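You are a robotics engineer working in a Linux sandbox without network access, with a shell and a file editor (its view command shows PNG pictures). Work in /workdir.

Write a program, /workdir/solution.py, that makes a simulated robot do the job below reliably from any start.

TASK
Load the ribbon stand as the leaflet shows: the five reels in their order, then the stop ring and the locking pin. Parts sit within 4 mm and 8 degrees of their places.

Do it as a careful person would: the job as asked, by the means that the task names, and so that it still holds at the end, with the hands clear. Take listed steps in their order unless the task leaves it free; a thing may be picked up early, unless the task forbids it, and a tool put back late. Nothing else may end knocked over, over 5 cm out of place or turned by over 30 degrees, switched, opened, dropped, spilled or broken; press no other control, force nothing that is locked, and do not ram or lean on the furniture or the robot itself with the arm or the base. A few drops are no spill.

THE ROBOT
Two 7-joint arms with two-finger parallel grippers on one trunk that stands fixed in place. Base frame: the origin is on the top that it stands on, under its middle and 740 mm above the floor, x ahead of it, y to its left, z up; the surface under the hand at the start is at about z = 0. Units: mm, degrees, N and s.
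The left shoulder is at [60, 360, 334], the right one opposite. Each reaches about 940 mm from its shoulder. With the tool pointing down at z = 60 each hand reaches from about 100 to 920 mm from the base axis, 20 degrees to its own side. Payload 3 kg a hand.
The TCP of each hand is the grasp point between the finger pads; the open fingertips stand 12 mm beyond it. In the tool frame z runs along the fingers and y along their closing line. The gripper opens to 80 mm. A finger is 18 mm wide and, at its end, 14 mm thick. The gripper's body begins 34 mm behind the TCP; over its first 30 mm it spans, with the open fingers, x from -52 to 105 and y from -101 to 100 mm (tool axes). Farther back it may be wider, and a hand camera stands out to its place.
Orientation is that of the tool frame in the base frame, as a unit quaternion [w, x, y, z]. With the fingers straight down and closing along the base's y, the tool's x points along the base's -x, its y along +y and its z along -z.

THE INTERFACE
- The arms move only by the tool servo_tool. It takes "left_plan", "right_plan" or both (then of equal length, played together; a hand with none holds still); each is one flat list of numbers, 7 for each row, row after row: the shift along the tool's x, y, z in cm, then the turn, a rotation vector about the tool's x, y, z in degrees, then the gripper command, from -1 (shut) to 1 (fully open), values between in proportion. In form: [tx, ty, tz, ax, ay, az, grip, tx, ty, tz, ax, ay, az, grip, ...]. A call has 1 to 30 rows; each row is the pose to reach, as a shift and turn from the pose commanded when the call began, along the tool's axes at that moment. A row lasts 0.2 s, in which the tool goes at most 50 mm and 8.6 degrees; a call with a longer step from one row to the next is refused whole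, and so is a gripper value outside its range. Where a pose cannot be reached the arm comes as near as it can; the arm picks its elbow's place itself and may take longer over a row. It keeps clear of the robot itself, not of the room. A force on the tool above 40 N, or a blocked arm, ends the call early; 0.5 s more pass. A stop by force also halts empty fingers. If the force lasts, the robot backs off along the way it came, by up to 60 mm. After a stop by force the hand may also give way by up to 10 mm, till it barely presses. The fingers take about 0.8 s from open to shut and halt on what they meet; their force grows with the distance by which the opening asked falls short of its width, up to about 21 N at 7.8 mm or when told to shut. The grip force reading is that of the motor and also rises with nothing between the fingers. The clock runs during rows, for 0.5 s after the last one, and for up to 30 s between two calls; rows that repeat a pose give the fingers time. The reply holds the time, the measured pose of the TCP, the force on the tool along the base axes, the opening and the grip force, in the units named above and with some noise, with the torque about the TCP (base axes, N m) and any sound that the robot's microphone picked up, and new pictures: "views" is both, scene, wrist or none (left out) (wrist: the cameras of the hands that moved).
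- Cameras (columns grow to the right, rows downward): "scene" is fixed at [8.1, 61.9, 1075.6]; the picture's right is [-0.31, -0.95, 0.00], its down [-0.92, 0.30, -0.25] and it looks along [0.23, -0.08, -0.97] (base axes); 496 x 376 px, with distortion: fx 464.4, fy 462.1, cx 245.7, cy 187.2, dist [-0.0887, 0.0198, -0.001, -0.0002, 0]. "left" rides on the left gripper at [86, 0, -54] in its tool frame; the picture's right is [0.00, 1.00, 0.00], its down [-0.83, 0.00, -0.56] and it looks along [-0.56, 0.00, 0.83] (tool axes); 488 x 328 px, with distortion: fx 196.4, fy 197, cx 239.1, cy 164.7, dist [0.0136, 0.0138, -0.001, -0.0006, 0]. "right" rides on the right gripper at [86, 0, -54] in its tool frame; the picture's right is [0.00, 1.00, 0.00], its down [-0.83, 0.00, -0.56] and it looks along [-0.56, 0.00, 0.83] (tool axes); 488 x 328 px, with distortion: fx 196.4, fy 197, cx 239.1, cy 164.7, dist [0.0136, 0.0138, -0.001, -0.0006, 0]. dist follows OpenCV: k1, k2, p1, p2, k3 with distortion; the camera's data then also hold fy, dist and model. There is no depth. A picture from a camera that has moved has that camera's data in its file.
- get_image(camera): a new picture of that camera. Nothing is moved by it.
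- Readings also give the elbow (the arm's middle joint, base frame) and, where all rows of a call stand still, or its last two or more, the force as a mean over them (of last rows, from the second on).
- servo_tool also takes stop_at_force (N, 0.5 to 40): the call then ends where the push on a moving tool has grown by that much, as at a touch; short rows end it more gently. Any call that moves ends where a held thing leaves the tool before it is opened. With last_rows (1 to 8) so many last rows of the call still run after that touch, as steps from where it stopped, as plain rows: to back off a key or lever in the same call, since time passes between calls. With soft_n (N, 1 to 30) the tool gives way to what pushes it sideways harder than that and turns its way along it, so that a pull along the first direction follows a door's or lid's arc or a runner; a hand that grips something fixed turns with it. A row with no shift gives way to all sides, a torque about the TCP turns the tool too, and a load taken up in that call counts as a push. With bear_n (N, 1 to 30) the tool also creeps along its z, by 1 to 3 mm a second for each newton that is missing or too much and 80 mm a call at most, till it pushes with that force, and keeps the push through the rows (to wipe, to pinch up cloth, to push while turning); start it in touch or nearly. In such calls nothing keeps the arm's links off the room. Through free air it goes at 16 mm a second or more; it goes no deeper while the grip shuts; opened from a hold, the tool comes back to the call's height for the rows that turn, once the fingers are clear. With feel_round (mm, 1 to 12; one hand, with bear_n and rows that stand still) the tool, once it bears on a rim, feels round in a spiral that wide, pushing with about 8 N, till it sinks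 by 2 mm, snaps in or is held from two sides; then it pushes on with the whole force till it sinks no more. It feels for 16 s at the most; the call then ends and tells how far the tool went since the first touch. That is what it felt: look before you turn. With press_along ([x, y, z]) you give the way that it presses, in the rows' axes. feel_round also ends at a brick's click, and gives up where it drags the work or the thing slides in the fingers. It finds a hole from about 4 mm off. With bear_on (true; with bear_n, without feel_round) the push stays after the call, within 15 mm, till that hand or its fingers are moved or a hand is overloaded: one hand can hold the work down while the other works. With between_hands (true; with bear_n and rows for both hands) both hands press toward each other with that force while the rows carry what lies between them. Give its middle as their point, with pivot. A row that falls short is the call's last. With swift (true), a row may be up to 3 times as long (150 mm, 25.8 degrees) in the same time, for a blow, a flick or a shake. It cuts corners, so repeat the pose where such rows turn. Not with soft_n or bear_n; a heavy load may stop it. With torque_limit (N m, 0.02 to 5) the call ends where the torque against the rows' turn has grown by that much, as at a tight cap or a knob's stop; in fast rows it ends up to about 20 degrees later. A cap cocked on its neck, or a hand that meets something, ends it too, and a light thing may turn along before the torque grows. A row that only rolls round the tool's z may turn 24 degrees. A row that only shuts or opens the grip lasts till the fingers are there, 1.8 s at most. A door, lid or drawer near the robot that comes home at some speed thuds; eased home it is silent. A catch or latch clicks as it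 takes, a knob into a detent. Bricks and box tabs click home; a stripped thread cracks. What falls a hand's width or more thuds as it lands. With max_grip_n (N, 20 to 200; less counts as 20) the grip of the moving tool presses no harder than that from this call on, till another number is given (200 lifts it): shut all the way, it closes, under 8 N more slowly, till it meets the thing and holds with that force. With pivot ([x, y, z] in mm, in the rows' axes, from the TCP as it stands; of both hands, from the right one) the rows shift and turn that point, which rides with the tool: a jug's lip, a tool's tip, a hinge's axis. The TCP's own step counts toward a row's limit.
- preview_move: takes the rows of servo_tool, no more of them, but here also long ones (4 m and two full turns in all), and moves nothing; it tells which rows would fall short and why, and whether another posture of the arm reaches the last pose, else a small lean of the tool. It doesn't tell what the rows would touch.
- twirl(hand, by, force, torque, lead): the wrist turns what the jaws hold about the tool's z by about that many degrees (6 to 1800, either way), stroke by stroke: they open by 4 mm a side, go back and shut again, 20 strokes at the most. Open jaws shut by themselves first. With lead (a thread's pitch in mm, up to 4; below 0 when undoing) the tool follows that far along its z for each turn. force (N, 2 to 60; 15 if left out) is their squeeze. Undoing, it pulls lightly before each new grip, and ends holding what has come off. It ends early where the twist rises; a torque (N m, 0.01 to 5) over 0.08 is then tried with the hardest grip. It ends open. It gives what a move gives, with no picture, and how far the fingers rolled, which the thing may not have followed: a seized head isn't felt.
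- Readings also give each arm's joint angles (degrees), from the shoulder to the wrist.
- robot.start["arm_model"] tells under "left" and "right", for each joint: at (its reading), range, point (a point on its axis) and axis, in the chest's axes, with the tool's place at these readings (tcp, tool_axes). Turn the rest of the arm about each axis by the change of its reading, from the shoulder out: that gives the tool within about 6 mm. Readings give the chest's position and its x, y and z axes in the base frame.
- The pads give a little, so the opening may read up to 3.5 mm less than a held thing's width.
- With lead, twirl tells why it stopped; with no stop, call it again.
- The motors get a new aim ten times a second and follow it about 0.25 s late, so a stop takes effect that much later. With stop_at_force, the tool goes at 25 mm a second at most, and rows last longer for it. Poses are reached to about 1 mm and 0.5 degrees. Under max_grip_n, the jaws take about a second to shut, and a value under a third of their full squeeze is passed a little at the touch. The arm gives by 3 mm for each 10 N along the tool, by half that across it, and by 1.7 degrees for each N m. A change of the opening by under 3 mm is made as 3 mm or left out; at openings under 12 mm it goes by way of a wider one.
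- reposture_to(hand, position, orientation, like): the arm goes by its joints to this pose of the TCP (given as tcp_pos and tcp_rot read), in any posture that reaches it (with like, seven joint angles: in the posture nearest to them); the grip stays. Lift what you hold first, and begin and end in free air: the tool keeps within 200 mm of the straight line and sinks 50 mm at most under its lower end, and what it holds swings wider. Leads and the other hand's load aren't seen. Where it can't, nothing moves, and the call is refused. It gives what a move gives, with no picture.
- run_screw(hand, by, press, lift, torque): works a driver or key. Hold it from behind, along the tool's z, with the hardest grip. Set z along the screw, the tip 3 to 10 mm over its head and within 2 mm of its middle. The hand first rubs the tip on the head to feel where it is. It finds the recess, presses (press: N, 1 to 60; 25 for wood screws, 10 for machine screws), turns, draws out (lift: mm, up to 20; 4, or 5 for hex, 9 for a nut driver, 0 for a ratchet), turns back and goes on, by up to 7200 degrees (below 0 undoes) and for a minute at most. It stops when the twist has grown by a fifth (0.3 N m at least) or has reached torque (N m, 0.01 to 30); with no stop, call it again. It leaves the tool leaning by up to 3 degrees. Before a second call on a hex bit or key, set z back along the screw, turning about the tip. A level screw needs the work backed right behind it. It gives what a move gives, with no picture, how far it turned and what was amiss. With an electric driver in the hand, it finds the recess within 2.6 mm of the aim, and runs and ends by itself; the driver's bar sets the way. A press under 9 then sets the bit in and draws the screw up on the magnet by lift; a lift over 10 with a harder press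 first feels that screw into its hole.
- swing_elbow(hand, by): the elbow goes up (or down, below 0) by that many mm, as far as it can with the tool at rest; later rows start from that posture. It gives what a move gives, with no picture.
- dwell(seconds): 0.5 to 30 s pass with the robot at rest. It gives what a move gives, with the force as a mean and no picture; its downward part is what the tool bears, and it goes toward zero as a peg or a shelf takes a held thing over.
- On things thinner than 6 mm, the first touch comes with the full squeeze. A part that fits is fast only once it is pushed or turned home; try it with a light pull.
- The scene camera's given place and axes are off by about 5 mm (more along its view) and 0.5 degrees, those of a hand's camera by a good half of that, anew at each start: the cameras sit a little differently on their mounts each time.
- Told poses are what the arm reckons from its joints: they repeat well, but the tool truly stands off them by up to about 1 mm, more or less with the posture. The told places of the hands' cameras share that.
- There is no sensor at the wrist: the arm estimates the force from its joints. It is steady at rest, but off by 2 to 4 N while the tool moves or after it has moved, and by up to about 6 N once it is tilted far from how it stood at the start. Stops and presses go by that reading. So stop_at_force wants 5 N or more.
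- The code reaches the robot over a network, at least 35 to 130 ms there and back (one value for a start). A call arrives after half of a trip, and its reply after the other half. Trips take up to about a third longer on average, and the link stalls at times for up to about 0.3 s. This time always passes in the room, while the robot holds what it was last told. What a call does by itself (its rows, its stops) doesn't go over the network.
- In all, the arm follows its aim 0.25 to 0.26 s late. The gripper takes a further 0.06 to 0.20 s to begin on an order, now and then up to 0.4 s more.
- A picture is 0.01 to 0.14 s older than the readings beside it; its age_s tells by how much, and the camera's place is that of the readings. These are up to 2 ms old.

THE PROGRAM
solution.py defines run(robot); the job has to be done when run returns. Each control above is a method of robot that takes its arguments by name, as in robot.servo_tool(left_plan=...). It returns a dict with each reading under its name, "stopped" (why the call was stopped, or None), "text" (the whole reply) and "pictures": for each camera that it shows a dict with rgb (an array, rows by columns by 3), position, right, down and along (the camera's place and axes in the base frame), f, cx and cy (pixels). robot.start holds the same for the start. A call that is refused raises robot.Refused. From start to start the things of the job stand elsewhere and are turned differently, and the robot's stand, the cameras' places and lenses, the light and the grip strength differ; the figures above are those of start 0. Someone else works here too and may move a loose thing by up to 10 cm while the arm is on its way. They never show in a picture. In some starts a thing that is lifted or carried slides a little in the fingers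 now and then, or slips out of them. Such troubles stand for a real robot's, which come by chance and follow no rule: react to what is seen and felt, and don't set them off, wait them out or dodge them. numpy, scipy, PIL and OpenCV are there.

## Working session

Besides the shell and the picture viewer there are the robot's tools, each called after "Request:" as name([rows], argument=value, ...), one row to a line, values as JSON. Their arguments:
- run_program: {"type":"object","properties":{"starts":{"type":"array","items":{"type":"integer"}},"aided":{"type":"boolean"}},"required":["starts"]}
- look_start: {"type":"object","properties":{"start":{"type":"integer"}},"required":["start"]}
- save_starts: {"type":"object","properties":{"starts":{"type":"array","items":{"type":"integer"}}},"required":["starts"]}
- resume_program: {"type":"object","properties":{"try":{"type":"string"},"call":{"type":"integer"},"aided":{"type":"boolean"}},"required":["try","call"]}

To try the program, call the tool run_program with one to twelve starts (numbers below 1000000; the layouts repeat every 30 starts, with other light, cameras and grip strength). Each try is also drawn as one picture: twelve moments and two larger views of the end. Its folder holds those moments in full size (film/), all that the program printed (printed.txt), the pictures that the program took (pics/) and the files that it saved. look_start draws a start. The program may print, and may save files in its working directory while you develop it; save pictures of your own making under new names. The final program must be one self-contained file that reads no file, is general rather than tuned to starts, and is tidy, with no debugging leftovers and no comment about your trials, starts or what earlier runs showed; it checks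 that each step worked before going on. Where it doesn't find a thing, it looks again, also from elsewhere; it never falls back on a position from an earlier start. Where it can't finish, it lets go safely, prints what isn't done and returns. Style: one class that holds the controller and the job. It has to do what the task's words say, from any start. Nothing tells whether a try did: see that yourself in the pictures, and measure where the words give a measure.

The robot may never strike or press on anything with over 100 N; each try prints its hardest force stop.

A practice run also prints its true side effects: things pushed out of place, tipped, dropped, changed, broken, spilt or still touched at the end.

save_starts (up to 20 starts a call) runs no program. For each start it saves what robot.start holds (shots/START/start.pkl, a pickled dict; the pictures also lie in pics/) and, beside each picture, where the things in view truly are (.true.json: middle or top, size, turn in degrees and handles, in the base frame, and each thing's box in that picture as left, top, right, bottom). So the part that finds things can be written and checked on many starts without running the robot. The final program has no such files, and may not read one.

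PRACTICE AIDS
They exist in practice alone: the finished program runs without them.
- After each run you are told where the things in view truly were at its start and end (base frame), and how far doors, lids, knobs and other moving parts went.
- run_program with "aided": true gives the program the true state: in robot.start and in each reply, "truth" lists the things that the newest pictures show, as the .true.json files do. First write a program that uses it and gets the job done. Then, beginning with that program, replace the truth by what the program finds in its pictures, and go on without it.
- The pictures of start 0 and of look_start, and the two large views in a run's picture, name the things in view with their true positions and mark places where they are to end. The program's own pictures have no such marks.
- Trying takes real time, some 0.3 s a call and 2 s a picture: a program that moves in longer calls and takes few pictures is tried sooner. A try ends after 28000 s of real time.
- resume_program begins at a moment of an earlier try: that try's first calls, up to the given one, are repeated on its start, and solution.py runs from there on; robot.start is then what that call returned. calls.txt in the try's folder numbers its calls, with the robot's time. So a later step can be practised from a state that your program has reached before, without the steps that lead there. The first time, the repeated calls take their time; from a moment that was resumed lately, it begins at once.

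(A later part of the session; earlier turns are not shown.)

```bash
cd /workdir && cat src/a_space.py src/b_shapes.py
```

```text
"""Load the ribbon stand: five reels in the leaflet's order, the stop ring, the locking pin.

The hand cameras find each thing by fitting a model of it to colours and edges. Grips and
arm postures are chosen against a model of the room. Units are mm, degrees and N.
"""
import itertools
from types import SimpleNamespace as Record

import cv2
import numpy as np
from scipy.spatial.transform import Rotation

inv = np.linalg.inv
norm = np.linalg.norm


# ---------------------------------------------------------------- frames and solids

def nudge(step):
    """The frame(s) for a shift and a rotation vector, six numbers each."""
    step = np.asarray(step, float)
    frame = np.zeros(step.shape[:-1] + (4, 4))
    spin = Rotation.from_rotvec(step[..., 3:].reshape(-1, 3), degrees=True)
    frame[..., :3, :3] = spin.as_matrix().reshape(step.shape[:-1] + (3, 3))
    frame[..., :3, 3] = step[..., :3]
    frame[..., 3, 3] = 1
    return frame


def step_between(start, end):
    """The shift and rotation vector from start to end, in the axes of start."""
    frame = inv(start) @ end
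    spin = Rotation.from_matrix(frame[..., :3, :3].reshape(-1, 3, 3)).as_rotvec(degrees=True)
    return np.concatenate([frame[..., :3, 3], spin.reshape(frame.shape[:-2] + (3,))], -1)


def shift(x=0.0, y=0.0, z=0.0):
    frame = np.eye(4)
    frame[:3, 3] = x, y, z
    return frame


def turn(axis, degrees):
    frame = np.eye(4)
    i, j = {"x": (1, 2), "y": (2, 0), "z": (0, 1)}[axis]
    c, s = np.cos(np.radians(degrees)), np.sin(np.radians(degrees))
    frame[i, i], frame[i, j], frame[j, i], frame[j, j] = c, -s, s, c
    return frame


def carry(frame, points):
    return points @ frame[..., :3, :3].swapaxes(-1, -2) + frame[..., None, :3, 3]


def heading(frame):
    return np.degrees(np.arctan2(frame[1, 0], frame[0, 0]))


def levelled(frame):
    """The frame rolled about its x until its y is level."""
    rise = np.degrees(np.arcsin(np.clip(frame[2, 0], -1, 1)))
    return shift(*frame[:3, 3]) @ turn("z", heading(frame)) @ turn("y", -rise)


def grounded(frame):
    """The frame set flat on the table."""
    return shift(*frame[:2, 3]) @ turn("z", heading(frame))


def aimed(frame, axis):
    """The frame turned the shortest way until its x lies along the axis."""
    old, new = frame[:3, 0], np.divide(axis, norm(axis))
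    normal = np.cross(old, new)
    angle = np.degrees(np.arctan2(norm(normal), old @ new))
    return frame @ nudge(np.r_[0, 0, 0, normal @ frame[:3, :3] * angle / max(norm(normal), 1e-9)])


def raised(frame, height):
    return shift(z=max(0.0, height - frame[2, 3])) @ frame


def box(low, high):
    low, high = np.array(low, float), np.array(high, float)
    return Record(frame=shift(*(low + high) / 2), half=(high - low) / 2, round=False)


def drum(start, end, radius):
    """A cylinder along x."""
    return Record(frame=shift((start + end) / 2), half=np.array([(end - start) / 2, radius, radius]), round=True)


def placed(frame, solids):
    return [Record(frame=frame @ s.frame, half=s.half, round=s.round) for s in solids]


def distance(solids, points):
    """Signed distance of each point from the nearest solid."""
    nearest = np.full(points.shape[:-1], np.inf)
    for solid in solids:
        x, y, z = np.moveaxis(np.abs((points - solid.frame[:3, 3]) @ solid.frame[:3, :3]), -1, 0)
        if solid.round:
            over = np.stack([x - solid.half[0], np.hypot(y, z) - solid.half[1]])
        else:
            over = np.stack([x - solid.half[0], y - solid.half[1], z - solid.half[2]])
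        outside = np.sqrt((np.maximum(over, 0) ** 2).sum(0))
        nearest = np.minimum(nearest, outside + np.minimum(over.max(0), 0))
    return nearest


def first_hit(solids, eye, rays, shrink=0.0):
    """How many ray lengths from the eye each ray meets a solid."""
    nearest = np.full(rays.shape[:-1], np.inf)
    for solid in solids:
        half = solid.half - shrink
        origin = (eye - solid.frame[:3, 3]) @ solid.frame[:3, :3]
        way = np.moveaxis(rays @ solid.frame[:3, :3], -1, 0) + 1e-9
        middle = [-o / w for o, w in zip(origin, way)]
        span = [h / np.abs(w) for h, w in zip(half, way)]
        if solid.round:
            square = way[1] ** 2 + way[2] ** 2
            mid = -(origin[1] * way[1] + origin[2] * way[2]) / square
            chord = mid ** 2 - (origin[1] ** 2 + origin[2] ** 2 - half[1] ** 2) / square
            middle[1:], span[1:] = [mid], [np.sign(chord) * np.sqrt(np.abs(chord))]
        enter = np.max(np.subtract(middle, span), 0)
        leave = np.min(np.add(middle, span), 0)
        nearest = np.minimum(nearest, np.where((enter < leave) & (enter > 0), enter, np.inf))
    return nearest


# ---------------------------------------------------------------- the things

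RED, GOLD, GREEN, PINK, BLUE, BROWN, BRASS, WOOD, PLY, BLACK, PAPER, WHITE, TABLE, UNSEEN = range(14)
SHADES = {      # hue and its play; least and greatest saturation; least and greatest brightness
    RED: (2, 12, 0.36, 2, 35, 300), GOLD: (44, 7, 0.45, 2, 60, 300), GREEN: (125, 45, 0.22, 2, 25, 300),
    PINK: (344, 14, 0.17, 0.62, 60, 300), BLUE: (212, 18, 0.18, 2, 40, 300), BROWN: (31.5, 6.5, 0.55, 2, 30, 300),
    BRASS: (55, 18, 0.36, 2, 30, 300), WOOD: (35, 6, 0.38, 0.68, 60, 300), PLY: (36, 10, 0.19, 0.4, 70, 300),
    BLACK: (0, 999, -1, 0.33, -50, 95), PAPER: (25, 45, -1, 0.16, 130, 300), WHITE: (0, 999, -1, 0.45, 45, 300),
    TABLE: (138, 32, 0.06, 0.24, 45, 300)}
REELS = {"red": (RED, 26), "gold": (GOLD, 20), "green": (GREEN, 26), "pink": (PINK, 20), "blue": (BLUE, 26)}
POST_FACE, ROD_TIP, CROSS_HOLE = -75.0, 79.2, 64.2      # along the stand, from its middle
ROD_HEIGHT, ROD_RADIUS, BORE = 95.15, 6.15, 6.33
PIN_SHOULDER, PIN_TIP = 25.1, 36.5                      # along the pin, from the middle of its head


def circle(count=48):
    angles = np.arange(count) * 2 * np.pi / count
    return np.c_[np.cos(angles), np.sin(angles)]


def oblong(width, height, across, upward):
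    corners = np.array([[1, -1], [1, 1], [-1, 1], [-1, -1], [1, -1]]) * [width / 2, height / 2]
    counts = (upward, across, upward, across)
    return np.concatenate([np.linspace(a, b, n, endpoint=False) for a, b, n in zip(corners, corners[1:], counts)])


def loft(section, profile, frame=np.eye(4)):
    """Sweep a section along x. A profile row is: x, scale, colour of the next band, its divisions."""
    bands = list(zip(profile, profile[1:]))
    rows = np.vstack([np.linspace(a[:2], b[:2], a[3], endpoint=False) for a, b in bands] + [profile[-1][:2]])
    along = np.broadcast_to(rows[:, None, :1], (len(rows), len(section), 1))
    here = carry(frame, np.concatenate([along, rows[:, None, 1:] * section], -1))
    there = np.roll(here, -1, 1)
    index = np.arange((len(rows) - 1) * len(section)).reshape(-1, len(section))
    return dict(
        centres=((here[:-1] + here[1:] + there[:-1] + there[1:]) / 4).reshape(-1, 3),
        areas=(np.cross(there[:-1] - here[1:], there[1:] - here[:-1]) / 2).reshape(-1, 3),
        colours=np.repeat([a[2] for a, _ in bands for _ in range(a[3])], len(section)),
        edges=np.vstack([np.stack([here[1:-1], there[1:-1]], 2), np.stack([there[:-1], there[1:]], 2)]).reshape(-1, 2, 3),
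        sides=np.vstack([np.stack([index[:-1], index[1:]], 2), np.stack([index, np.roll(index, -1, 1)], 2)]).reshape(-1, 2))


def thing(name, colour, meshes, solids, **facts):
    """A model: faces with outward area vectors, the edges between them, and evenly spread spots."""
    mesh = {key: np.concatenate([m[key] for m in meshes]) for key in meshes[0]}
    firsts = np.cumsum([0] + [len(m["centres"]) for m in meshes])
    mesh["sides"] = np.concatenate([m["sides"] + first for m, first in zip(meshes, firsts)])
    total = np.cumsum(norm(mesh["areas"], axis=1) * (mesh["colours"] != UNSEEN))
    spots = np.searchsorted(total, (np.arange(1, 301) * 0.618034) % 1 * total[-1])
    return Record(name=name, colour=colour, solids=solids, spots=spots, surface=total[-1],
                  pose=None, is_part="width" in facts, on_rod=False, home=False, **mesh, **facts)


def uncovered(item, frame, solids):
    """A model's mesh at this frame, without what the solids cover."""
    centres, areas = carry(frame, item.centres), item.areas @ frame[:3, :3].T
    bare = distance(solids, centres + 2 * areas / (norm(areas, axis=1, keepdims=True) + 1e-9)) > 0
    kept = bare[item.sides].all(1)
    return dict(centres=centres, areas=areas, colours=np.where(bare, item.colours, UNSEEN),
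                edges=carry(frame, item.edges[kept]), sides=item.sides[kept])


def joined(base, part, frame):
    """One model of a thing and a part that sits on it at this frame."""
    added = placed(frame, part.solids)
    whole = thing(base.name, base.colour, [uncovered(base, np.eye(4), added), uncovered(part, frame, base.solids)],
                  base.solids + added)
    whole.pose = base.pose
    return whole


def reel(name):
    colour, width = REELS[name]
    a, b, rim, label = width / 2 + 0.1, width / 2 - 1.55, 27.85, 23.8
    profile = [(a, BORE, UNSEEN, 1), (-a, BORE, WHITE, 2), (-a, 11.95, colour, 3), (-a, label, WHITE, 1), (-a, rim, WHITE, 1),
               (-b, rim, WHITE, 1), (-b, 26.3, colour, 6), (b, 26.3, WHITE, 1), (b, rim, WHITE, 1), (a, rim, WHITE, 1),
               (a, label, colour, 3), (a, 11.95, WHITE, 2), (a, BORE, UNSEEN, 1), (a - 0.01, BORE)]
    solids = [drum(-a, a, 26.4), drum(-a, -b, 28), drum(b, a, 28)]
    return thing(name + " reel", colour, [loft(circle(), profile)], solids, width=width, radius=28.0)


def stop_ring():
    profile = [(6, BORE, UNSEEN, 1), (-6, BORE, BROWN, 4), (-6, 17, BROWN, 1), (-5, 17.9, BROWN, 4),
               (5, 17.9, BROWN, 1), (6, 17, BROWN, 4), (6, BORE, UNSEEN, 1), (5.99, BORE)]
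    return thing("stop ring", BROWN, [loft(circle(), profile)], [drum(-6, 6, 18)], width=12, radius=18.0)


def locking_pin():
    profile = [(-9.5, 0, RED, 2), (-9.5, 5, RED, 3), (-5.5, 9.65, RED, 5), (5.5, 9.65, RED, 3), (9.6, 5.3, RED, 1),
               (9.6, 3.75, BRASS, 12), (PIN_SHOULDER, 3.75, BRASS, 1), (PIN_SHOULDER, 2, BRASS, 6),
               (PIN_TIP - 2, 2, BRASS, 2), (PIN_TIP, 0.9, BRASS, 1), (PIN_TIP, 0)]
    solids = [drum(-9.5, 9.6, 5.5), drum(-5.5, 5.5, 9.8), drum(5, PIN_SHOULDER, 3.75), drum(PIN_SHOULDER, PIN_TIP - 1, 2)]
    return thing("locking pin", RED, [loft(circle(32), profile)], solids, width=19, radius=10.0)


def ribbon_stand():
    base = loft(oblong(102.8, 12, 14, 1), [(-97.7, 0, BLACK, 3), (-97.7, 1, BLACK, 24), (97.7, 1, BLACK, 3), (97.7, 0)], shift(z=6))
    post = loft(oblong(42, 104, 8, 16), [(-94.4, 0, WOOD, 4), (-94.4, 1, WOOD, 4), (-76.2, 1, WOOD, 4), (-76.2, 0)], shift(z=64))
    rod = loft(circle(), [(POST_FACE + 3, ROD_RADIUS, WOOD, 50), (ROD_TIP - 4.3, ROD_RADIUS, WOOD, 3),
                          (ROD_TIP, 3.6, WOOD, 1), (ROD_TIP, 0)], shift(z=ROD_HEIGHT))
    hole = loft(circle(24), [(0, 2.6, WOOD, 1), (0, 2.25, UNSEEN, 1), (0, 0)],
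                shift(CROSS_HOLE, 0, ROD_HEIGHT + ROD_RADIUS - 0.2) @ turn("y", -90))
    solids = [box((-97.7, -51.5, 0), (97.7, 51.5, 12)), box((-94.4, -21, 0), (-76.2, 21, 116))]
    solids += placed(shift(z=ROD_HEIGHT), [drum(POST_FACE, ROD_TIP - 3, ROD_RADIUS)])
    return thing("stand", BLACK, [base, post, rod, hole], solids)


def parts_board():
    slab = loft(oblong(210, 280, 20, 26), [(0, 0, UNSEEN, 1), (0, 1, PLY, 1), (16, 1, PLY, 12), (16, 0)],
                turn("z", 90) @ turn("y", -90) @ turn("x", 90))
    return thing("board", PLY, [slab], [box((-140, -105, 0), (140, 105, 16))])


SHEET = turn("y", -55)      # in the leaflet's frame: x up the sheet from its lower edge, z out of it


def leaflet():
    sheet = loft(oblong(420, 322, 30, 24), [(-2, 1, UNSEEN, 1), (0, 1, PAPER, 12), (0, 0)], SHEET @ shift(161) @ turn("y", -90))
    solids = placed(SHEET, [box((0, -210, -30), (322, 210, 0))]) + [box((100, -210, 0), (190, 210, 135))]
    return thing("leaflet", PAPER, [sheet], solids)


def finger_pads(opening):
    """The clear edges of the two black pads in the tool's frame, as a model whose every edge is a contour."""
    lines = [((8.83, 1.5, 9.5), (8.83, 8.3, 9.5), 4), ((8.83, 9.3, 8.2), (8.83, 9.41, -4.6), 8),
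             ((6.9, 7.62, -6.21), (-5.5, 7.58, -6.21), 6), ((-7.11, 1.5, -6.21), (-7.11, 6.6, -6.21), 4)]
    chains = [np.linspace(start, end, count + 1) + [0, opening / 2, 0] for start, end, count in lines]
    edges = np.concatenate([np.stack([chain[:-1], chain[1:]], 1) * [1, side, 1] for chain in chains for side in (1, -1)])
    return Record(edges=edges, sides=np.tile([0, 1], (len(edges), 1)), centres=np.zeros((2, 3)),
                  areas=np.array([[1, 0, 0], [-1, 0, 0]]), colours=np.array([BLACK, BLACK]), solids=[])
```

```bash
cd /workdir && cat src/c_vision.py src/d_arm.py
```

```text
# ---------------------------------------------------------------- pictures

def finger_solids(opening):
    inner = opening / 2
    finger = [box((-10, inner - 0.5, -14), (10, inner + 16, 13)), box((-12, inner, -40), (12, inner + 28, -12)),
              box((-17, inner - 1, -60), (17, inner + 42, -27))]
    return finger + placed(turn("z", 180), finger)


def told_eye(picture):
    eye = shift(*picture["position"])
    eye[:3, :3] = Rotation.from_matrix(np.transpose([picture[k] for k in ("right", "down", "along")])).as_matrix()
    return eye


def ramp(value, low, high, soft):
    return np.clip(np.minimum(value - low, high - value) / soft + 0.5, 0, 1)


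def likeness(image):
    """For each colour a map of how well each pixel has it, from 0 to 1."""
    hue, saturation, brightness = np.moveaxis(cv2.cvtColor(image, cv2.COLOR_RGB2HSV), -1, 0)
    saturation = saturation * brightness / (brightness + 10)
    maps = np.zeros((UNSEEN,) + hue.shape, np.float32)
    for colour, (middle, play, pale, deep, dark, light) in SHADES.items():
        off = (hue - middle + 180) % 360 - 180
        maps[colour] = (ramp(off, -play, play, play / 2) * ramp(brightness, dark, light, 30)
                        * ramp(saturation, pale, deep, 0.03 + 0.25 * saturation))
    return maps


def make_view(picture, camera, opening):
    tool = told_eye(picture) @ inv(camera.told)
    image = cv2.GaussianBlur(picture["rgb"].astype(np.float32), (0, 0), 0.6) * camera.gains
    return Record(picture=picture, tool=tool, eye=tool @ camera.place, fingers=placed(tool, finger_solids(opening)),
                  dist=picture["dist"], focal=np.array([picture["f"], picture["fy"]]),
                  centre=np.array([picture["cx"], picture["cy"]]), image=image, maps=likeness(image))


def pixels(view, points):
    """Where points, given in the camera's frame, show in the picture."""
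    x, y = np.moveaxis(points[..., :2] / np.maximum(points[..., 2:], 1), -1, 0)
    k1, k2, p1, p2 = view.dist[:4]
    square = np.minimum(x * x + y * y, 4)
    swell = 1 + square * (k1 + k2 * square)
    return view.centre + view.focal * np.stack([x * swell + 2 * p1 * x * y + p2 * (square + 2 * x * x),
                                                y * swell + 2 * p2 * x * y + p1 * (square + 2 * y * y)], -1)


def inside(view, spots, border=0):
    return np.all((spots >= border) & (spots <= np.array(view.image.shape[1::-1]) - 1 - border), -1)


def rays_through(view, spots):
    """The rays through pixels, in the base frame, each one unit deep along the camera's axis."""
    lens = np.array([[view.focal[0], 0, view.centre[0]], [0, view.focal[1], view.centre[1]], [0, 0, 1]])
    flat = cv2.undistortPoints(spots.reshape(-1, 1, 2).astype(float), lens, np.array(view.dist)).reshape(spots.shape)
    return np.concatenate([flat, np.ones_like(flat[..., :1])], -1) @ view.eye[:3, :3].T


def depth_map(view, solids):
    """How deep in the picture the first of the solids stands at each pixel."""
    height, width = view.image.shape[:2]
    rays = rays_through(view, np.dstack(np.meshgrid(np.arange(1.5, width, 4), np.arange(1.5, height, 4))))
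    return first_hit(solids, view.eye[:3, 3], rays).repeat(4, 0).repeat(4, 1)[:height, :width]


def sample(view, maps, layers, points):
    """The maps' values where points, given in the camera's frame, show; and whether they are in the picture."""
    spots = pixels(view, points)
    shown = inside(view, spots) & (points[..., 2] > 15)
    columns, rows = np.moveaxis(np.where(shown[..., None], spots + 0.5, 0).astype(int), -1, 0)
    return [values[layers, rows, columns] if values.ndim == 3 else values[rows, columns] for values in maps], shown


def evidence(view, item):
    """For each colour a map of how each pixel speaks for (1) or against (-1) a thing's face of that colour."""
    maps = view.maps - view.maps[TABLE]
    if item.colour <= BROWN:
        maps[:BRASS] = 1.6 * view.maps[:BRASS] - 0.6
        maps[WHITE] = -(view.maps[item.colour] + view.maps[TABLE]) / 3
    return maps


def agreement(item, poses, sights, count=300):
    """For each pose: the pixels that agree with the model less those that don't, and all that it shows in."""
    spots = item.spots[:count]
    normals = item.areas[spots] / norm(item.areas[spots], axis=1, keepdims=True)
    agree, area = np.zeros((2, len(poses)))
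    for view, maps, depths in sights:
        to_camera = inv(view.eye) @ poses
        points = carry(to_camera, item.centres[spots])
        (votes, depth), shown = sample(view, (maps, depths), item.colours[spots], points)
        facing = np.maximum(0, -np.sum(normals @ to_camera[:, :3, :3].swapaxes(1, 2) * points, -1))
        cover = facing / np.maximum(points[..., 2], 15) ** 3 * (shown & (points[..., 2] < depth + 2))
        cover *= view.focal[0] ** 2 * item.surface / count
        agree += np.sum(cover * votes, 1)
        area += np.sum(cover, 1)
    return agree, area


def borne_out(item, pose, sights):
    (agree,), (area,) = agreement(item, pose[None], sights)
    return agree > 0.12 * area + 30


def climb(seeds, worth, spread, rounds, chance):
    """Improve the best of the seed poses by ever smaller random steps; returns the best pose reached."""
    poses, worths = seeds, worth(seeds, 80)
    for keep, size in zip(np.geomspace(24, 1, rounds).round().astype(int), np.geomspace(1, 0.07, rounds)):
        poses = poses[np.argsort(-worths)[:keep]]
        steps = chance.normal(size=(len(poses), max(16, 200 // len(poses)), 6)) * spread * size
        steps[:, 0] = 0
        trials = poses[:, None] @ nudge(steps)
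        values = worth(trials.reshape(-1, 4, 4), 120 if size > 0.3 else 300).reshape(steps.shape[:2])
        poses, worths = trials[np.arange(len(poses)), values.argmax(1)], values.max(1)
    return poses[worths.argmax()]


def seeds_in(item, sights, heights, rests, chance):
    """Poses that put a thing where pixels of its colour are, turned at random from its resting attitudes."""
    points = []
    for view, maps, depths in sights:
        rows, columns = np.nonzero((maps[item.colour] > 0.3) & (depths > 0))
        if len(rows):
            chosen = chance.integers(len(rows), size=1600 // len(sights))
            rays = rays_through(view, np.c_[columns[chosen], rows[chosen]])
            reach = (chance.uniform(*heights, len(rays)) - view.eye[2, 3]) / np.minimum(rays[:, 2], -0.01)
            points.append(view.eye[:3, 3] + rays * reach[:, None])
    points = np.concatenate(points or [np.zeros((0, 3))])
    steps = np.c_[points, np.zeros((len(points), 2)), chance.uniform(-180, 180, len(points))]
    return nudge(steps) @ np.array(rests)[chance.integers(len(rests), size=len(points))]


def outline(item, pose, view, others):
    """The model's visible contours: points, pixels, normals (one pixel or half a millimetre long) and lengths."""
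    eye = view.eye[:3, 3]
    to_camera = inv(view.eye) @ pose
    front = np.sum(item.areas * (inv(to_camera)[:3, 3] - item.centres), 1)[item.sides] > 0
    colours = item.colours[item.sides]
    edges = item.edges[(front[:, 0] != front[:, 1]) | (front.all(1) & (colours[:, 0] != colours[:, 1]))]
    points = edges.mean(1)
    ends = pixels(view, carry(to_camera, edges))
    spots, run = ends.mean(1), ends[:, 1] - ends[:, 0]
    length = norm(run, axis=1)
    rays = carry(pose, points) - eye
    depth = carry(to_camera, points)[:, 2]
    shown = inside(view, spots, 5) & (depth > 15) & (length > 0.2)
    shown &= first_hit(placed(pose, item.solids), eye, rays, 0.4) > 1
    shown &= first_hit(view.fingers + others, eye, rays) > 1 - 1 / norm(rays, axis=1)
    length = length[shown] / np.maximum(1, 0.5 * view.focal[0] / depth[shown])
    return points[shown], spots[shown], run[shown, ::-1] * [-1, 1] / length[:, None], length


def nearest_edges(view, spots, normals, reach):
    """How far along its normal the clearest edge lies from each spot, and how sharp that edge is."""
    steps = np.arange(-reach - 1.5, reach + 1.51, 0.25)
    lines = spots[:, None] + normals[:, None] * steps[:, None]
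    sideways = normals[:, None, ::-1] * [1, -1]
    profile = np.mean([cv2.remap(view.image, (lines + sideways * k).astype(np.float32), None, cv2.INTER_CUBIC,
                                 borderMode=cv2.BORDER_REPLICATE) for k in (-1, 0, 1)], 0)
    slope = norm(profile[:, 4:] - profile[:, :-4], axis=2)
    middle, steps = slope[:, 2:-2], steps[4:-4]
    peaks = middle * (middle >= slope[:, 1:-3]) * (middle >= slope[:, 3:-1])
    best = (peaks * np.exp(-0.5 * (steps / reach) ** 2)).argmax(1)
    rows = np.arange(len(best))
    before, at, after = (slope[rows, best + k] for k in (0, 2, 4))
    between = np.clip((before - after) / np.minimum(before - 2 * at + after, -1e-6), -2, 2)
    return steps[best] + between / 4, peaks[rows, best]


def fit_edges(item, pose, views, others, play, reaches):
    """Draw the model's contours onto the pictures' edges: the pose, and the share of them that lie on one."""
    state, spread, share = np.zeros(6), np.maximum(play, 0.001), 0.0
    for reach in reaches:
        found = []
        for view in views:
            points, spots, normals, length = outline(item, pose @ nudge(state), view, others)
            if len(points):
                off, sharp = nearest_edges(view, spots, normals, reach)
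                weight = np.minimum(sharp / 30, 1) * (sharp > 6) * np.minimum(length / 3, 1)
                scales = normals / np.sum(normals ** 2, 1, keepdims=True)
                found.append((view, points, spots + normals * off[:, None], scales, weight))
        if not found:
            return pose, 0.0
        weights = np.concatenate([f[4] for f in found])
        for _ in range(3):
            poses = pose @ nudge(state + np.vstack([np.zeros(6), 1e-3 * np.eye(6)]))
            misses = np.hstack([np.sum((pixels(view, carry(inv(view.eye) @ poses, points)) - seen) * scales, -1)
                                for view, points, seen, scales, _ in found])
            miss, slopes = misses[0], (misses[1:] - misses[0]) / 1e-3
            trust = slopes * weights / (1 + (miss / (reach / 4)) ** 2) / 0.5 ** 2
            state -= np.linalg.solve(trust @ slopes.T + np.diag(spread ** -2), trust @ miss + state / spread ** 2)
        share = np.mean((np.abs(miss) < 0.8) & (weights > 0))
    return pose @ nudge(state), share


def settled(part, pose, floor):
    """The nearest pose in which a part lies or stands straight on its floor, and the play that is left to it."""
    standing = abs(pose[2, 0]) > 0.7
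    pose = shift(*pose[:3, 3]) @ turn("z", heading(pose)) @ turn("y", -90 * np.sign(pose[2, 0]) * standing)
    lowest = carry(pose, part.centres)[:, 2].min()
    return shift(z=np.clip(lowest, 0, floor) - lowest) @ pose, (2, 2, 2, 0, 0.3, 0.3 if standing else 6)


def calibrate(camera, views, opening):
    """Find how a camera sits on its mount, and its colour cast, from the fingers in its pictures."""
    views = [Record(**{**vars(view), "eye": camera.place, "fingers": []}) for view in views]
    fits = [fit_edges(finger_pads(opening), shift(*start), views, [], (9, 9, 9, 0.3, 0.3, 0.3), (6, 4, 3, 2, 1.5, 1.2))
            for start in itertools.product((0, -4, 4), repeat=3)]
    pose, share = max(fits, key=lambda fit: fit[1])
    camera.place = inv(pose) @ camera.place
    flanks = np.array([(9, side * (opening / 2 + y), z) for side in (1, -1) for y, z in ((12, 4), (12.5, 0), (13, -3), (17, -15))])
    columns, rows = pixels(views[0], carry(inv(camera.place), flanks)).round().astype(int).T
    grey = np.median([view.image[rows, columns] for view in views], (0, 1))
    camera.gains = camera.gains * grey.mean() / grey
    return share


def ground_map(views, colour, points):
    """How well each point has a colour, in the view that shows it best."""
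    found = [sample(view, [view.maps[colour]], None, carry(inv(view.eye), points)) for view in views]
    return np.max([values * shown for (values,), shown in found], 0)


def table_ends(views):
    """How far the table top reaches: to the right, to the left and ahead."""
    ahead, across = np.arange(100, 1000, 10.0), np.arange(-1000, 1001, 10.0)
    top = ground_map(views, TABLE, np.dstack(np.meshgrid(ahead, across, [0.0], indexing="ij")))
    top = cv2.medianBlur(top.astype(np.float32), 3) > 0.5
    columns, rows = across[top[:40].mean(0) > 0.5], ahead[top.mean(1) > 0.15]
    if not len(columns) or not len(rows):
        raise RuntimeError("the table top was not seen")
    return columns.min(), columns.max(), rows.max()


def reel_order(views, pose):
    """The reels' colours from the post outward, as the leaflet's picture from above has them."""
    colours = np.array([colour for colour, _ in REELS.values()])
    upward, across = np.arange(12.0, 76), np.arange(-20.0, -175, -1)
    points = carry(pose @ SHEET, np.dstack(np.meshgrid(upward, across, [0.0], indexing="ij")))
    heights = np.array([[np.convolve(ground_map([view], colour, points).sum(0), np.ones(11) / 11, "same")
                         for colour in colours] for view in views])
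    best = heights[heights.max(2).min(1).argmax()]
    if best.max(1).min() < 19:
        raise RuntimeError("the leaflet could not be read")
    return colours[np.argsort(best.argmax(1))].tolist()


# ---------------------------------------------------------------- the arms

DOWN = turn("x", 180)       # a tool that points down, with its camera on the side of +x
UPRIGHT = turn("y", -90)
MAST = [box((-110, -30, 0), (82, 30, 110))] + placed(UPRIGHT, [drum(0, 45, 54)])
MAST += placed(shift(z=100) @ turn("y", -12), [box((-30, -18, 0), (12, 18, 1000))])


def hand_balls(opening):
    """Balls (x, y, z, radius) that cover the gripper and its camera, in the tool's frame."""
    balls = [(x, side * (opening / 2 + share * thick), z, 0)
             for z, thick in ((12, 14), (2, 14), (-8, 16), (-20, 21), (-32, 26))
             for x in (-9, 0, 9) for share in (0, 0.5, 1) for side in (-1, 1)]
    balls += [(x, y, -45, 15) for x in (-20, 0, 20) for y in np.linspace(-90, 90, 11)]
    balls += [(0, y, -72, 38) for y in np.linspace(-68, 68, 5)]
    balls += [(-42, 0, -55, 17), (-40, 0, -80, 20), (86, 0, -56, 24), (55, 0, -78, 26)]
    return np.array(balls, float)


def part_balls(part, frame):
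    return np.c_[carry(frame, part.centres[part.spots[:120]]), np.zeros(120)]


def make_arm(model, chest):
    """Joint twists from the arm's model, and balls that cover its links."""
    axes = np.array(model["axis"]) @ chest[:3, :3].T
    axes /= norm(axes, axis=1, keepdims=True)
    points = carry(chest, np.array(model["point"]))
    tool = shift(*model["tcp"])
    tool[:3, :3] = Rotation.from_matrix(np.transpose(model["tool_axes"])).as_matrix()
    tool = chest @ tool
    twists = np.zeros((7, 4, 4))
    twists[:, :3, :3] = np.cross(np.eye(3), axes[:, None])
    twists[:, :3, 3] = np.cross(points, axes)
    shoulder, elbow, wrist = points[1], points[3], points[5]
    forearm = axes[4] * np.sign(axes[4] @ (wrist - elbow))
    balls = [(0, shoulder - [0, 0, k], 50) for k in (110, 220)] + [(0, shoulder + axes[1] * k, 68) for k in (-62, 62)]
    balls += [(1, shoulder + (points[2] - shoulder) * k, 72) for k in (0.45, 0.8)]
    balls += [(2, elbow + axes[3] * k, 70) for k in (-55, 0, 55)]
    balls += [(4, wrist - forearm * back + axes[5] * out, radius) for back, out, radius in
              ((370, 0, 72), (290, 0, 72), (220, 10, 70), (150, 55, 58), (75, 78, 56), (0, 78, 62), (0, 0, 64))]
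    balls += [(5, tool[:3, 3] - tool[:3, 2] * back, 58) for back in (145, 200, 240)]
    links, centres, radii = map(np.array, zip(*balls))
    column = placed(shift(*shoulder[:2]) @ UPRIGHT, [drum(0, 70, 74), drum(70, shoulder[2] + 70, 61)])
    foot = placed(shift(*shoulder[:2]), [box((-160, -100, 0), (20, 100, 140))])
    return Record(zero=np.array(model["at"]), limits=np.array(model["range"]).T, axes=axes, points=points, tool=tool,
                  twists=twists, links=links, centres=centres, radii=radii, base=column + foot)


def link_frames(arm, joints):
    angles = np.radians(joints - arm.zero)[..., None, None]
    frames = np.eye(4) + np.sin(angles) * arm.twists + (1 - np.cos(angles)) * (arm.twists @ arm.twists)
    for k in range(1, 7):
        frames[..., k, :, :] = frames[..., k - 1, :, :] @ frames[..., k, :, :]
    return frames


def tool_at(arm, joints):
    return link_frames(arm, joints)[..., 6, :, :] @ arm.tool


def follow(arm, joints, goal, rounds):
    """Postures led to a tool pose by the least joint motion, and whether each got there."""
    for _ in range(rounds + 1):
        frames = link_frames(arm, joints)
        tool = frames[:, 6] @ arm.tool
        step = step_between(tool, goal).reshape(-1, 2, 3) * [[1 / 300], [np.pi / 180]]
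        error = (step @ tool[:, :3, :3].swapaxes(1, 2)).reshape(-1, 6)
        size = norm(error, axis=1)
        axes = (frames[..., :3, :3] @ arm.axes[..., None])[..., 0]
        points = (frames[..., :3, :3] @ arm.points[..., None])[..., 0] + frames[..., :3, 3]
        effect = np.concatenate([np.cross(axes, tool[:, None, :3, 3] - points) / 300, axes], -1)
        push = np.linalg.solve(effect.swapaxes(1, 2) @ effect + 2e-3 * np.eye(6), error[..., None])
        change = np.degrees(effect @ push)[..., 0] / np.maximum(1, size / 0.5)[:, None]
        joints = np.clip(joints + change, *arm.limits)
    return joints, size < 2e-3


def postures_along(arm, poses):
    """Joint tracks (track, step, joint) that run through the tool poses well inside the limits."""
    side = np.sign(arm.axes[0, 2])
    aim = side * np.degrees(np.arctan2(*(poses[0][:3, 3] - arm.points[0])[1::-1]))
    seeds = np.array([(aim + swing, lean, twist, 130, 0, 50, roll) for swing, twist in
                      ((0, 0), (-35, 35), (35, -35), (35, 35), (-35, -35), (-70, 70), (70, -70))
                      for lean in (-30, 25) for roll in (-160, -45, 70)], float)
    joints, there = follow(arm, seeds, poses[0], 16)
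    joints = joints[there]
    track = joints[np.unique(np.round(joints / 12), axis=0, return_index=True)[1], None]
    for start, end in zip(poses[:1] + poses, poses):
        step = step_between(start, end)
        count = int(max(norm(step[:3]) / 35, norm(step[3:]) / 8)) + 1
        for k in range(1, count + 1):
            if not len(track):
                return track
            joints, there = follow(arm, track[:, -1], start @ nudge(step * k / count), 2)
            inside = np.all((joints > arm.limits[0] + 5) & (joints < arm.limits[1] - 5), 1)
            track = np.concatenate([track, joints[:, None]], 1)[there & inside]
    return track


def arm_balls(arm, joints, extra):
    """Centres and radii of the links' balls, followed by extra balls that ride with the tool."""
    frames = link_frames(arm, joints)
    links = frames[..., arm.links, :, :]
    centres = (links[..., :3, :3] @ arm.centres[..., None])[..., 0] + links[..., :3, 3]
    riding = carry(frames[..., 6, :, :] @ arm.tool, extra[:, :3])
    return np.concatenate([centres, riding], -2), np.r_[arm.radii, extra[:, 3]]


def strain(arm, track):
    """How awkward each joint track is: near a limit, or with the elbow swung out."""
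    room = np.minimum(track - arm.limits[0], arm.limits[1] - track).min((1, 2))
    return np.maximum(0, 20 - room) / 6 + (np.abs(track[..., 2]) + np.abs(track[..., 4])).max(1) / 90
```

```bash
cd /workdir && cat src/e_job.py
```

```text
# ---------------------------------------------------------------- the controller and the job

HANDS = ("left", "right")
PARKED = np.array([0, -45, 0, 100, 0, 125, 0], float)
HOVER = 175.0               # height of the tool on its way, clear of the loaded stand
TOUCH = 6.0                 # force that ends a careful move
FORK = 22.0                 # opening with which the fingers straddle the rod
ARM_GAP, MAST_GAP = 70, 15  # room that an arm leaves to the other arm and to the camera's mast
LOOSE, FURNITURE = (2, 2, 2, 0, 6, 6), (6, 6, 1, 0.2, 0.2, 3)       # how far a fit may shift and turn a thing
HELD, SLIDING, LEANING = (2, 0.3, 2, 0, 3, 1), (4, 0.7, 0.7, 0, 1.4, 1.4), (2, 3, 3, 0, 6, 6)
POKES = [(0, 0), (1.4, 0), (-1.4, 0), (2.8, 0), (-2.8, 0), (0.7, 1.1), (0.7, -1.1), (-0.7, 1.1), (-0.7, -1.1)]
VIEWPOINTS = [{"right": ((345, -400, 0), (345, -130, 0)), "left": ((345, 380, 0), (345, 130, 0))},
              {"right": ((430, -500, 40), (400, -60, -25)), "left": ((400, 400, -40), (400, 40, 25))},
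              {"right": ((260, -560, -60), (300, -220, 60)), "left": ((330, 330, 50), (300, 200, -60))}]


class Loader:
    def __init__(self, robot):
        self.robot = robot
        self.reading = robot.start
        chest = shift(*robot.start["chest position"])
        chest[:3, :3] = np.transpose(robot.start["chest axes"])
        self.arms = {hand: make_arm(robot.start["arm_model"][hand], chest) for hand in HANDS}
        self.cameras = {}
        for self.hand in HANDS:
            told = inv(self.tool()) @ told_eye(robot.start["pictures"][self.hand])
            self.cameras[self.hand] = Record(told=told, place=told, gains=np.ones(3, np.float32))
        self.chance = np.random.default_rng(0)
        self.openings = {hand: 80.0 for hand in HANDS}
        self.hand = None            # the hand that is away from its parking place
        self.load = None            # the part that it holds, with its frame in the tool
        self.way_out = None         # a pose that it has to go back through before it may rise
        self.overview = []          # the views of the last survey of the table
        self.viewpoints = itertools.cycle(VIEWPOINTS)
        self.stale = True           # whether the table has to be surveyed before anything else
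        self.setbacks = 0           # how often something went wrong with the part at hand
        self.stand, self.leaflet, self.boards = ribbon_stand(), leaflet(), [parts_board(), parts_board()]
        self.pin = locking_pin()
        self.parts = [reel(name) for name in REELS] + [stop_ring(), self.pin]
        self.fixed = [box((-2000, -2000, -200), (2000, 2000, 0))] + MAST + self.arms["left"].base + self.arms["right"].base
        self.bounds = [box((100, -900, 0), (900, 900, 300))]    # unknown ground, until it has been looked at

    # ------------------------------------------------------------ moving

    def tool(self):
        w, x, y, z = self.reading[self.hand + "_tcp_rot"]
        frame = shift(*self.reading[self.hand + "_tcp_pos"])
        frame[:3, :3] = Rotation.from_quat([x, y, z, w]).as_matrix()
        return frame

    def joints(self, hand):
        return np.array(self.reading[hand + "_joint angles"])

    def width(self):
        return self.reading[self.hand + "_gripper_width"]

    def command(self, control, **arguments):
        """Run a control; returns why it stopped early, if it did."""
        try:
            self.reading = control(**arguments)
        except self.robot.Refused as refusal:
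            raise RuntimeError(f"the robot refused a move: {refusal}") from None
        if self.load and self.width() < self.load.width - 4:
            part, self.load, self.stale = self.load.part, None, True
            part.pose = None
            raise RuntimeError(f"the {part.name} slipped out of the fingers")
        return self.reading["stopped"]

    def servo(self, steps, **options):
        grip = self.openings[self.hand] / 40 - 1
        plan = [float(value) for step in steps for value in (*step[:3] / 10, *step[3:], grip)]
        return self.command(self.robot.servo_tool, **{self.hand + "_plan": plan}, **options)

    def glide(self, goal, touch=None, stride=5.0):
        """Go straight toward the goal; returns whether something stopped the tool."""
        step = step_between(self.tool(), goal)
        if norm(step[3:]) > 25:
            raise RuntimeError("the hand would have to turn too far this near to things")
        count = min(30, int(max(norm(step[:3]) / (stride if touch else 25), norm(step[3:]) / 6)) + 1)
        options = {"stop_at_force": touch} if touch else {}
        return bool(self.servo([step * k / count for k in range(1, count + 1)], **options))

    def move(self, goal, touch=None):
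        """Go straight to the goal, and make up what is missing."""
        for _ in range(3):
            if self.glide(goal, touch):
                raise RuntimeError("the hand met something on its way")
            if np.abs(step_between(self.tool(), goal)).max() < 1.8:
                return
        raise RuntimeError("the hand fell short of its goal")

    def set_fingers(self, opening):
        self.openings[self.hand] = opening
        self.servo([np.zeros(6)] * 2)

    def withdraw(self):
        """Draw the hand back the way that it came in, and up."""
        if self.way_out is not None:
            self.move(self.way_out)
        self.way_out = None
        if self.tool()[2, 3] < HOVER - 5:
            self.move(raised(self.tool(), HOVER))

    def solids(self, *ignored):
        things = [self.stand, self.leaflet] + self.boards + self.parts
        ignored += (self.load.part,) if self.load else ()
        return [solid for item in things if item.pose is not None and not any(item is other for other in ignored)
                for solid in placed(item.pose, item.solids)]

    def room(self, *ignored):
        return self.fixed + self.bounds + self.solids(*ignored)

    def riding(self):
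        """The balls that cover the working hand and its load."""
        balls = hand_balls(self.width())
        return np.vstack([balls, part_balls(self.load.part, self.load.frame)]) if self.load else balls

    def clearance(self, hand, joints, balls, solids):
        """The least gap to spare, at each posture, between an arm and the solids or the rest of the robot."""
        other = HANDS[hand == "left"]
        resting = self.joints(other) if hand == self.hand else PARKED
        around, girths = arm_balls(self.arms[other], resting, hand_balls(80)[-9:])
        centres, radii = arm_balls(self.arms[hand], joints, balls)
        gaps = (norm(centres[..., None, :] - around, axis=-1) - girths).min(-1) - ARM_GAP
        far = centres[..., 6:, :]
        gaps[..., 6:] = np.min([gaps[..., 6:], distance(solids, far), distance(MAST, far) - MAST_GAP], 0)
        return (gaps - radii).min(-1)

    def posture_for(self, hand, poses):
        """The easiest clear posture from which the tool can be led through the poses: (cost, joints)."""
        arm = self.arms[hand]
        tracks = postures_along(arm, poses)
        if len(tracks):
            gaps = self.clearance(hand, tracks, hand_balls(0)[-9:] * [1, 1, 1, 0.5], self.room()).min(1)
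            now = self.joints(hand) if hand == self.hand else PARKED
            costs = strain(arm, tracks) + np.maximum(0, 15 - gaps) / 10 + np.abs(tracks[:, 0] - now).max(1) / 400
            costs += (self.setbacks / 3 if hand == self.hand else 0.3) + self.chance.uniform(0, self.setbacks / 2)
            if gaps.max() > 0:
                best = np.argmin(np.where(gaps > 0, costs, np.inf))
                return costs[best], tracks[best, 0]
        return np.inf, None

    def route(self, goal):
        """Postures that lead to the goal when the joints turn evenly from one to the next."""
        arm, start = self.arms[self.hand], self.joints(self.hand)
        balls, solids = self.riding(), self.room()
        margin = min(12.0, self.clearance(self.hand, np.array([start, goal]), balls, solids).min() - 1)

        def lifted(joints, height):
            return follow(arm, joints[None], raised(tool_at(arm, joints), height), 10)[0][0]

        def clear(first, last):
            line = np.linspace(first, last, int(np.abs(last - first).max() / 4) + 2)
            return self.clearance(self.hand, line, balls, solids).min() > margin

        ways = [[]] + [[lifted(start, height), lifted(goal, height)] for height in (220, 290, 370)]
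        ways += [[first, np.r_[PARKED[:6], joints[6]], last] for first, last in ways[1:] for joints in (start, goal)]
        for way in ways:
            if all(clear(first, last) for first, last in zip([start] + way, way + [goal])):
                return way + [goal]
        raise RuntimeError("there is no clear way for the arm")

    def travel(self, hand, goal):
        """Bring an arm to a posture through free air, with the other one parked."""
        if self.hand not in (hand, None):
            self.travel(self.hand, PARKED)
        self.hand = hand
        for target in self.route(goal):
            start = self.joints(hand)
            count = int(np.ceil(np.max((np.abs(target - start) - 1) / [50, 50, 50, 50, 70, 70, 330])))
            for joints in np.linspace(start, target, count + 1)[1:]:
                tool = tool_at(self.arms[hand], joints)
                x, y, z, w = Rotation.from_matrix(tool[:3, :3]).as_quat()
                if self.command(self.robot.reposture_to, hand=hand, position=tool[:3, 3].tolist(),
                                orientation=[w, x, y, z], like=joints.tolist()):
                    raise RuntimeError("the arm met something on its way")

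    # ------------------------------------------------------------ choosing grips

    def seat(self, part):
        """A part's place on the stand, with x along the way that it goes in."""
        if part is self.pin:
            return self.stand.pose @ shift(CROSS_HOLE, 0, ROD_HEIGHT + ROD_RADIUS + PIN_SHOULDER + 0.5) @ turn("y", 90)
        before = sum(other.width for other in itertools.takewhile(lambda other: other is not part, self.parts))
        return self.stand.pose @ shift(POST_FACE + before + part.width / 2, 0, ROD_HEIGHT) @ turn("z", 180)

    def depth(self, part):
        """How far a part travels from its first touch of the rod to its place."""
        if part is self.pin:
            return PIN_TIP - PIN_SHOULDER
        return ROD_TIP - (inv(self.stand.pose) @ self.seat(part))[0, 3] + part.width / 2

    def shortfall(self, part, pose):
        """How far a part at this pose still has to go to its place."""
        return -(inv(self.seat(part)) @ pose)[0, 3]

    @staticmethod
    def swept(poses, balls, solids):
        """The least gap between the solids and balls that ride through the poses."""
        frames = [poses[0][None]]
        for start, end in zip(poses, poses[1:]):
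            step = step_between(start, end)
            frames.append(start @ nudge(np.linspace(step, 0 * step, int(norm(step[:3]) / 15) + 1, endpoint=False)))
        return (distance(solids, carry(np.concatenate(frames), balls[:, :3])) - balls[:, 3]).min()

    @staticmethod
    def approach(tool):
        near = tool @ shift(z=-55)
        return [raised(near, max(HOVER, near[2, 3] + 30)), near, tool]

    def grips(self, part):
        """Ways to hold a part so that it can go onto the stand, the most upright first."""
        pin = part is self.pin
        pitches = (90, 75, 60, 50, 45, 40, 35, 30) if pin else (0, 12, 25, 35, 45)
        ways = (0,) if pin else (0, 180)
        grips = []
        for face, side, pitch, roll in itertools.product(ways, ways, pitches, range(0, 360, 12)):
            frame = levelled(part.pose @ turn("z", face)) @ turn("x", roll)
            grip = turn("y", -pitch) @ DOWN @ turn("z", side)
            lean = np.degrees(np.arccos(np.clip(-(frame @ grip)[2, 2], -1, 1)))
            aslant = np.degrees(np.arcsin(min(1, abs(frame[2, 1]))))
            if lean < 53:
                cost = (lean / 30) ** 2 + (abs(90 * pin - pitch) / 30) ** 2 + aslant / 12 + side / 120
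                grips.append(Record(cost=cost, key=(pitch, side), frame=frame, tool=frame @ grip, span=2 * part.radius))
        return sorted(grips, key=lambda grip: grip.cost)

    def make_room(self, part, tool, span, margin=2.0):
        """The opening, and the tool raised a little if need be, with which the fingers fit round a part."""
        solids = self.room(part)
        rises = np.arange(0, (9.5 if part is self.pin else 12.5) - margin / 2, 0.5)
        for slack in (16, 10, 6):
            balls = hand_balls(span + slack)
            points = carry(tool, balls[:, :3]) + rises[:, None, None] * [0, 0, 1]
            fits = np.flatnonzero((distance(solids, points) - balls[:, 3]).min(1) > margin)
            if len(fits):
                higher = shift(z=rises[fits[0]]) @ tool
                if self.swept(self.approach(higher), balls, solids) > margin:
                    return span + slack, higher
        return None, None

    def plan_pick(self, part, grips, sequel):
        """The best hand and grip; sequel(hand, grip, held) is the cost of what is then done with the part."""
        best = Record(cost=np.inf)
        for grip in grips:
            if grip.cost + 1 > best.cost:
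                break
            opening, tool = self.make_room(part, grip.tool, grip.span)
            for hand in HANDS if opening else ():
                cost = grip.cost + (grip.span + 16 - opening) / 8 + sequel(hand, grip, inv(tool) @ grip.frame)
                if cost < best.cost:
                    extra, joints = self.posture_for(hand, self.approach(tool) + [raised(tool, HOVER)])
                    if cost + extra < best.cost:
                        best = Record(cost=cost + extra, hand=hand, joints=joints, grip=grip, opening=opening)
        return best

    def tool_for(self, part, grip, short):
        """The tool's pose when a part, with the tool at grip in its frame, is that far short of its place."""
        return self.seat(part) @ shift(-short) @ grip

    def plan_way_in(self, hands, part, grips, opening, start, end):
        """The best hand and grip, given as (cost, tool in the part's frame), to lead a part along its way in."""
        best = Record(cost=np.inf)
        solids, balls = self.room(part), hand_balls(opening)
        for cost, grip in sorted(grips, key=lambda pair: pair[0]):
            if cost + 0.5 > best.cost:
                break
            first, last = self.tool_for(part, grip, start), self.tool_for(part, grip, end)
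            out = last @ shift(z=-part.radius - 15)
            poses = [raised(first, max(HOVER, first[2, 3] + 40)), first, last, out, raised(out, HOVER)]
            for hand in hands if self.swept(poses, balls, solids) > 0.5 else ():
                extra, joints = self.posture_for(hand, poses)
                if cost + extra < best.cost:
                    best = Record(cost=cost + extra, hand=hand, joints=joints, grip=grip, end=end)
        return best

    def plan_mount(self, hand, part, held):
        """The best way to put the held pin into its hole, or to hang another part on the rod's end."""
        if abs(held[1, 0]) > 0.3:
            return Record(cost=np.inf)
        if part is self.pin:
            rolls, end = [(abs(np.sin(np.radians(roll))), roll) for roll in range(0, 360, 15)], 0
        else:
            rolls, end = [(abs(roll) / 15, roll) for roll in range(-45, 46, 15)], self.depth(part) - part.width - 8
        grips = [(cost, turn("x", roll) @ inv(held)) for cost, roll in rolls]
        return self.plan_way_in([hand], part, grips, 2 * part.radius + 10, self.depth(part) + 15, end)

    def plan_push(self, part):
        """The best way to bring the fingertips against the back of a part that is on the rod."""
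        if part is self.pin:
            tips = [(0, turn("x", roll) @ turn("y", -90) @ DOWN @ shift(z=-12)) for roll in range(0, 360, 45)]
        else:
            tips = [(abs(roll) / 15 + abs(pitch - 12) / 20,
                     turn("x", roll) @ turn("y", -pitch) @ DOWN @ shift(-9, 0, -10) @ turn("z", side))
                    for roll in (0, 15, -15, 30, -30) for pitch in (12, 0, 25, 40) for side in (0, 180)]
        grips = [(cost, shift(-part.width / 2) @ tool) for cost, tool in tips]
        return self.plan_way_in(HANDS, part, grips, FORK * (part is not self.pin), self.shortfall(part, part.pose) + 8, 0)

    def plan_fetch(self, part):
        costs = {}

        def sequel(hand, grip, held):
            if (hand, grip.key) not in costs:
                costs[hand, grip.key] = self.plan_mount(hand, part, held).cost
            return costs[hand, grip.key]

        return self.plan_pick(part, self.grips(part), sequel)

    def rough_grips(self, part):
        """Ways to take a part from above, good enough to move it to a better spot."""
        lying = abs(part.pose[2, 0]) < 0.7
        frame = levelled(part.pose @ turn("z", 180 * (part is not self.pin and part.pose[2, 0] > 0)))
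        points = carry(part.pose, part.centres)
        yaws = np.arange(0, 360, 90 if lying and part is not self.pin else 22.5)
        grips = []
        for yaw, pitch, aside in itertools.product(yaws, (0, 20, -20), (0, 4, -4)):
            tool = shift(*frame[:3, 3]) @ turn("z", heading(frame) + yaw) @ shift(aside) @ turn("y", pitch) @ DOWN
            x, y, _ = carry(inv(tool), points).T
            between = y[np.abs(x) < 10]
            cost = abs(pitch) / 15 + abs(aside) / 4 + lying * (4 * abs(np.sin(np.radians(2 * yaw))) + abs(np.sin(np.radians(yaw))))
            grips.append(Record(cost=cost, key=(yaw, pitch), frame=frame, span=np.ptp(between),
                                tool=tool @ shift(y=(between.min() + between.max()) / 2)))
        return sorted(grips, key=lambda grip: grip.cost)

    def free_spots(self, part, *attitudes):
        """Resting poses on the open table in these attitudes, the roomiest and most central first."""
        ground = np.array([(x, y, 8.0) for x in range(150, 560, 20) for y in range(-440, 441, 20)])
        room = distance(self.room(part)[1:], ground)
        worth = np.minimum(room, part.radius + 50) - norm(ground[:, :2] - [350, 0], axis=1) / 12
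        spots = []
        for k in np.argsort(-worth):
            if room[k] > part.radius + 25 and all(norm(ground[k] - other) > 70 for other in spots):
                spots.append(ground[k])
        rests = [shift(z=-carry(attitude, part.centres)[:, 2].min()) @ attitude for attitude in attitudes]
        return [shift(*spot[:2]) @ turn("z", yaw) @ rest for rest in rests for spot in spots[:8] for yaw in range(0, 360, 45)]

    def plan_set_down(self, hand, part, held, spots):
        """The best of the spots, given as (cost, pose), for a hand to put a held part down on."""
        best = Record(cost=np.inf)
        for cost, spot in spots:
            tool = spot @ inv(held)
            cost += (np.degrees(np.arccos(np.clip(-tool[2, 2], -1, 1))) / 30) ** 2
            if cost + 0.5 < best.cost and tool[2, 2] < -0.6:
                tool = self.make_room(part, tool, np.ptp(carry(held, part.centres)[:, 1]))[1]
                if tool is not None:
                    extra, joints = self.posture_for(hand, [raised(tool, HOVER), tool])
                    if cost + extra < best.cost:
                        best = Record(cost=cost + extra, joints=joints, tool=tool)
        return best

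    def good_spots(self, part):
        """Free spots, as (cost, pose), from which the part could be taken to the stand."""
        now, found = part.pose, []
        for part.pose in self.free_spots(part, *[np.eye(4), turn("y", 90)][:1 if part is self.pin else 2]):
            cost = self.plan_fetch(part).cost
            if cost < np.inf:
                found.append((cost, part.pose))
                if len(found) == 8:
                    break
        part.pose = now
        return sorted(found, key=lambda spot: spot[0])

    def plan_shift(self, part, spots):
        costs = {}

        def sequel(hand, grip, held):
            if (hand, grip.key) not in costs:
                costs[hand, grip.key] = self.plan_set_down(hand, part, held, spots).cost - spots[0][0]
            return costs[hand, grip.key]

        return self.plan_pick(part, self.rough_grips(part) + self.grips(part), sequel)
```

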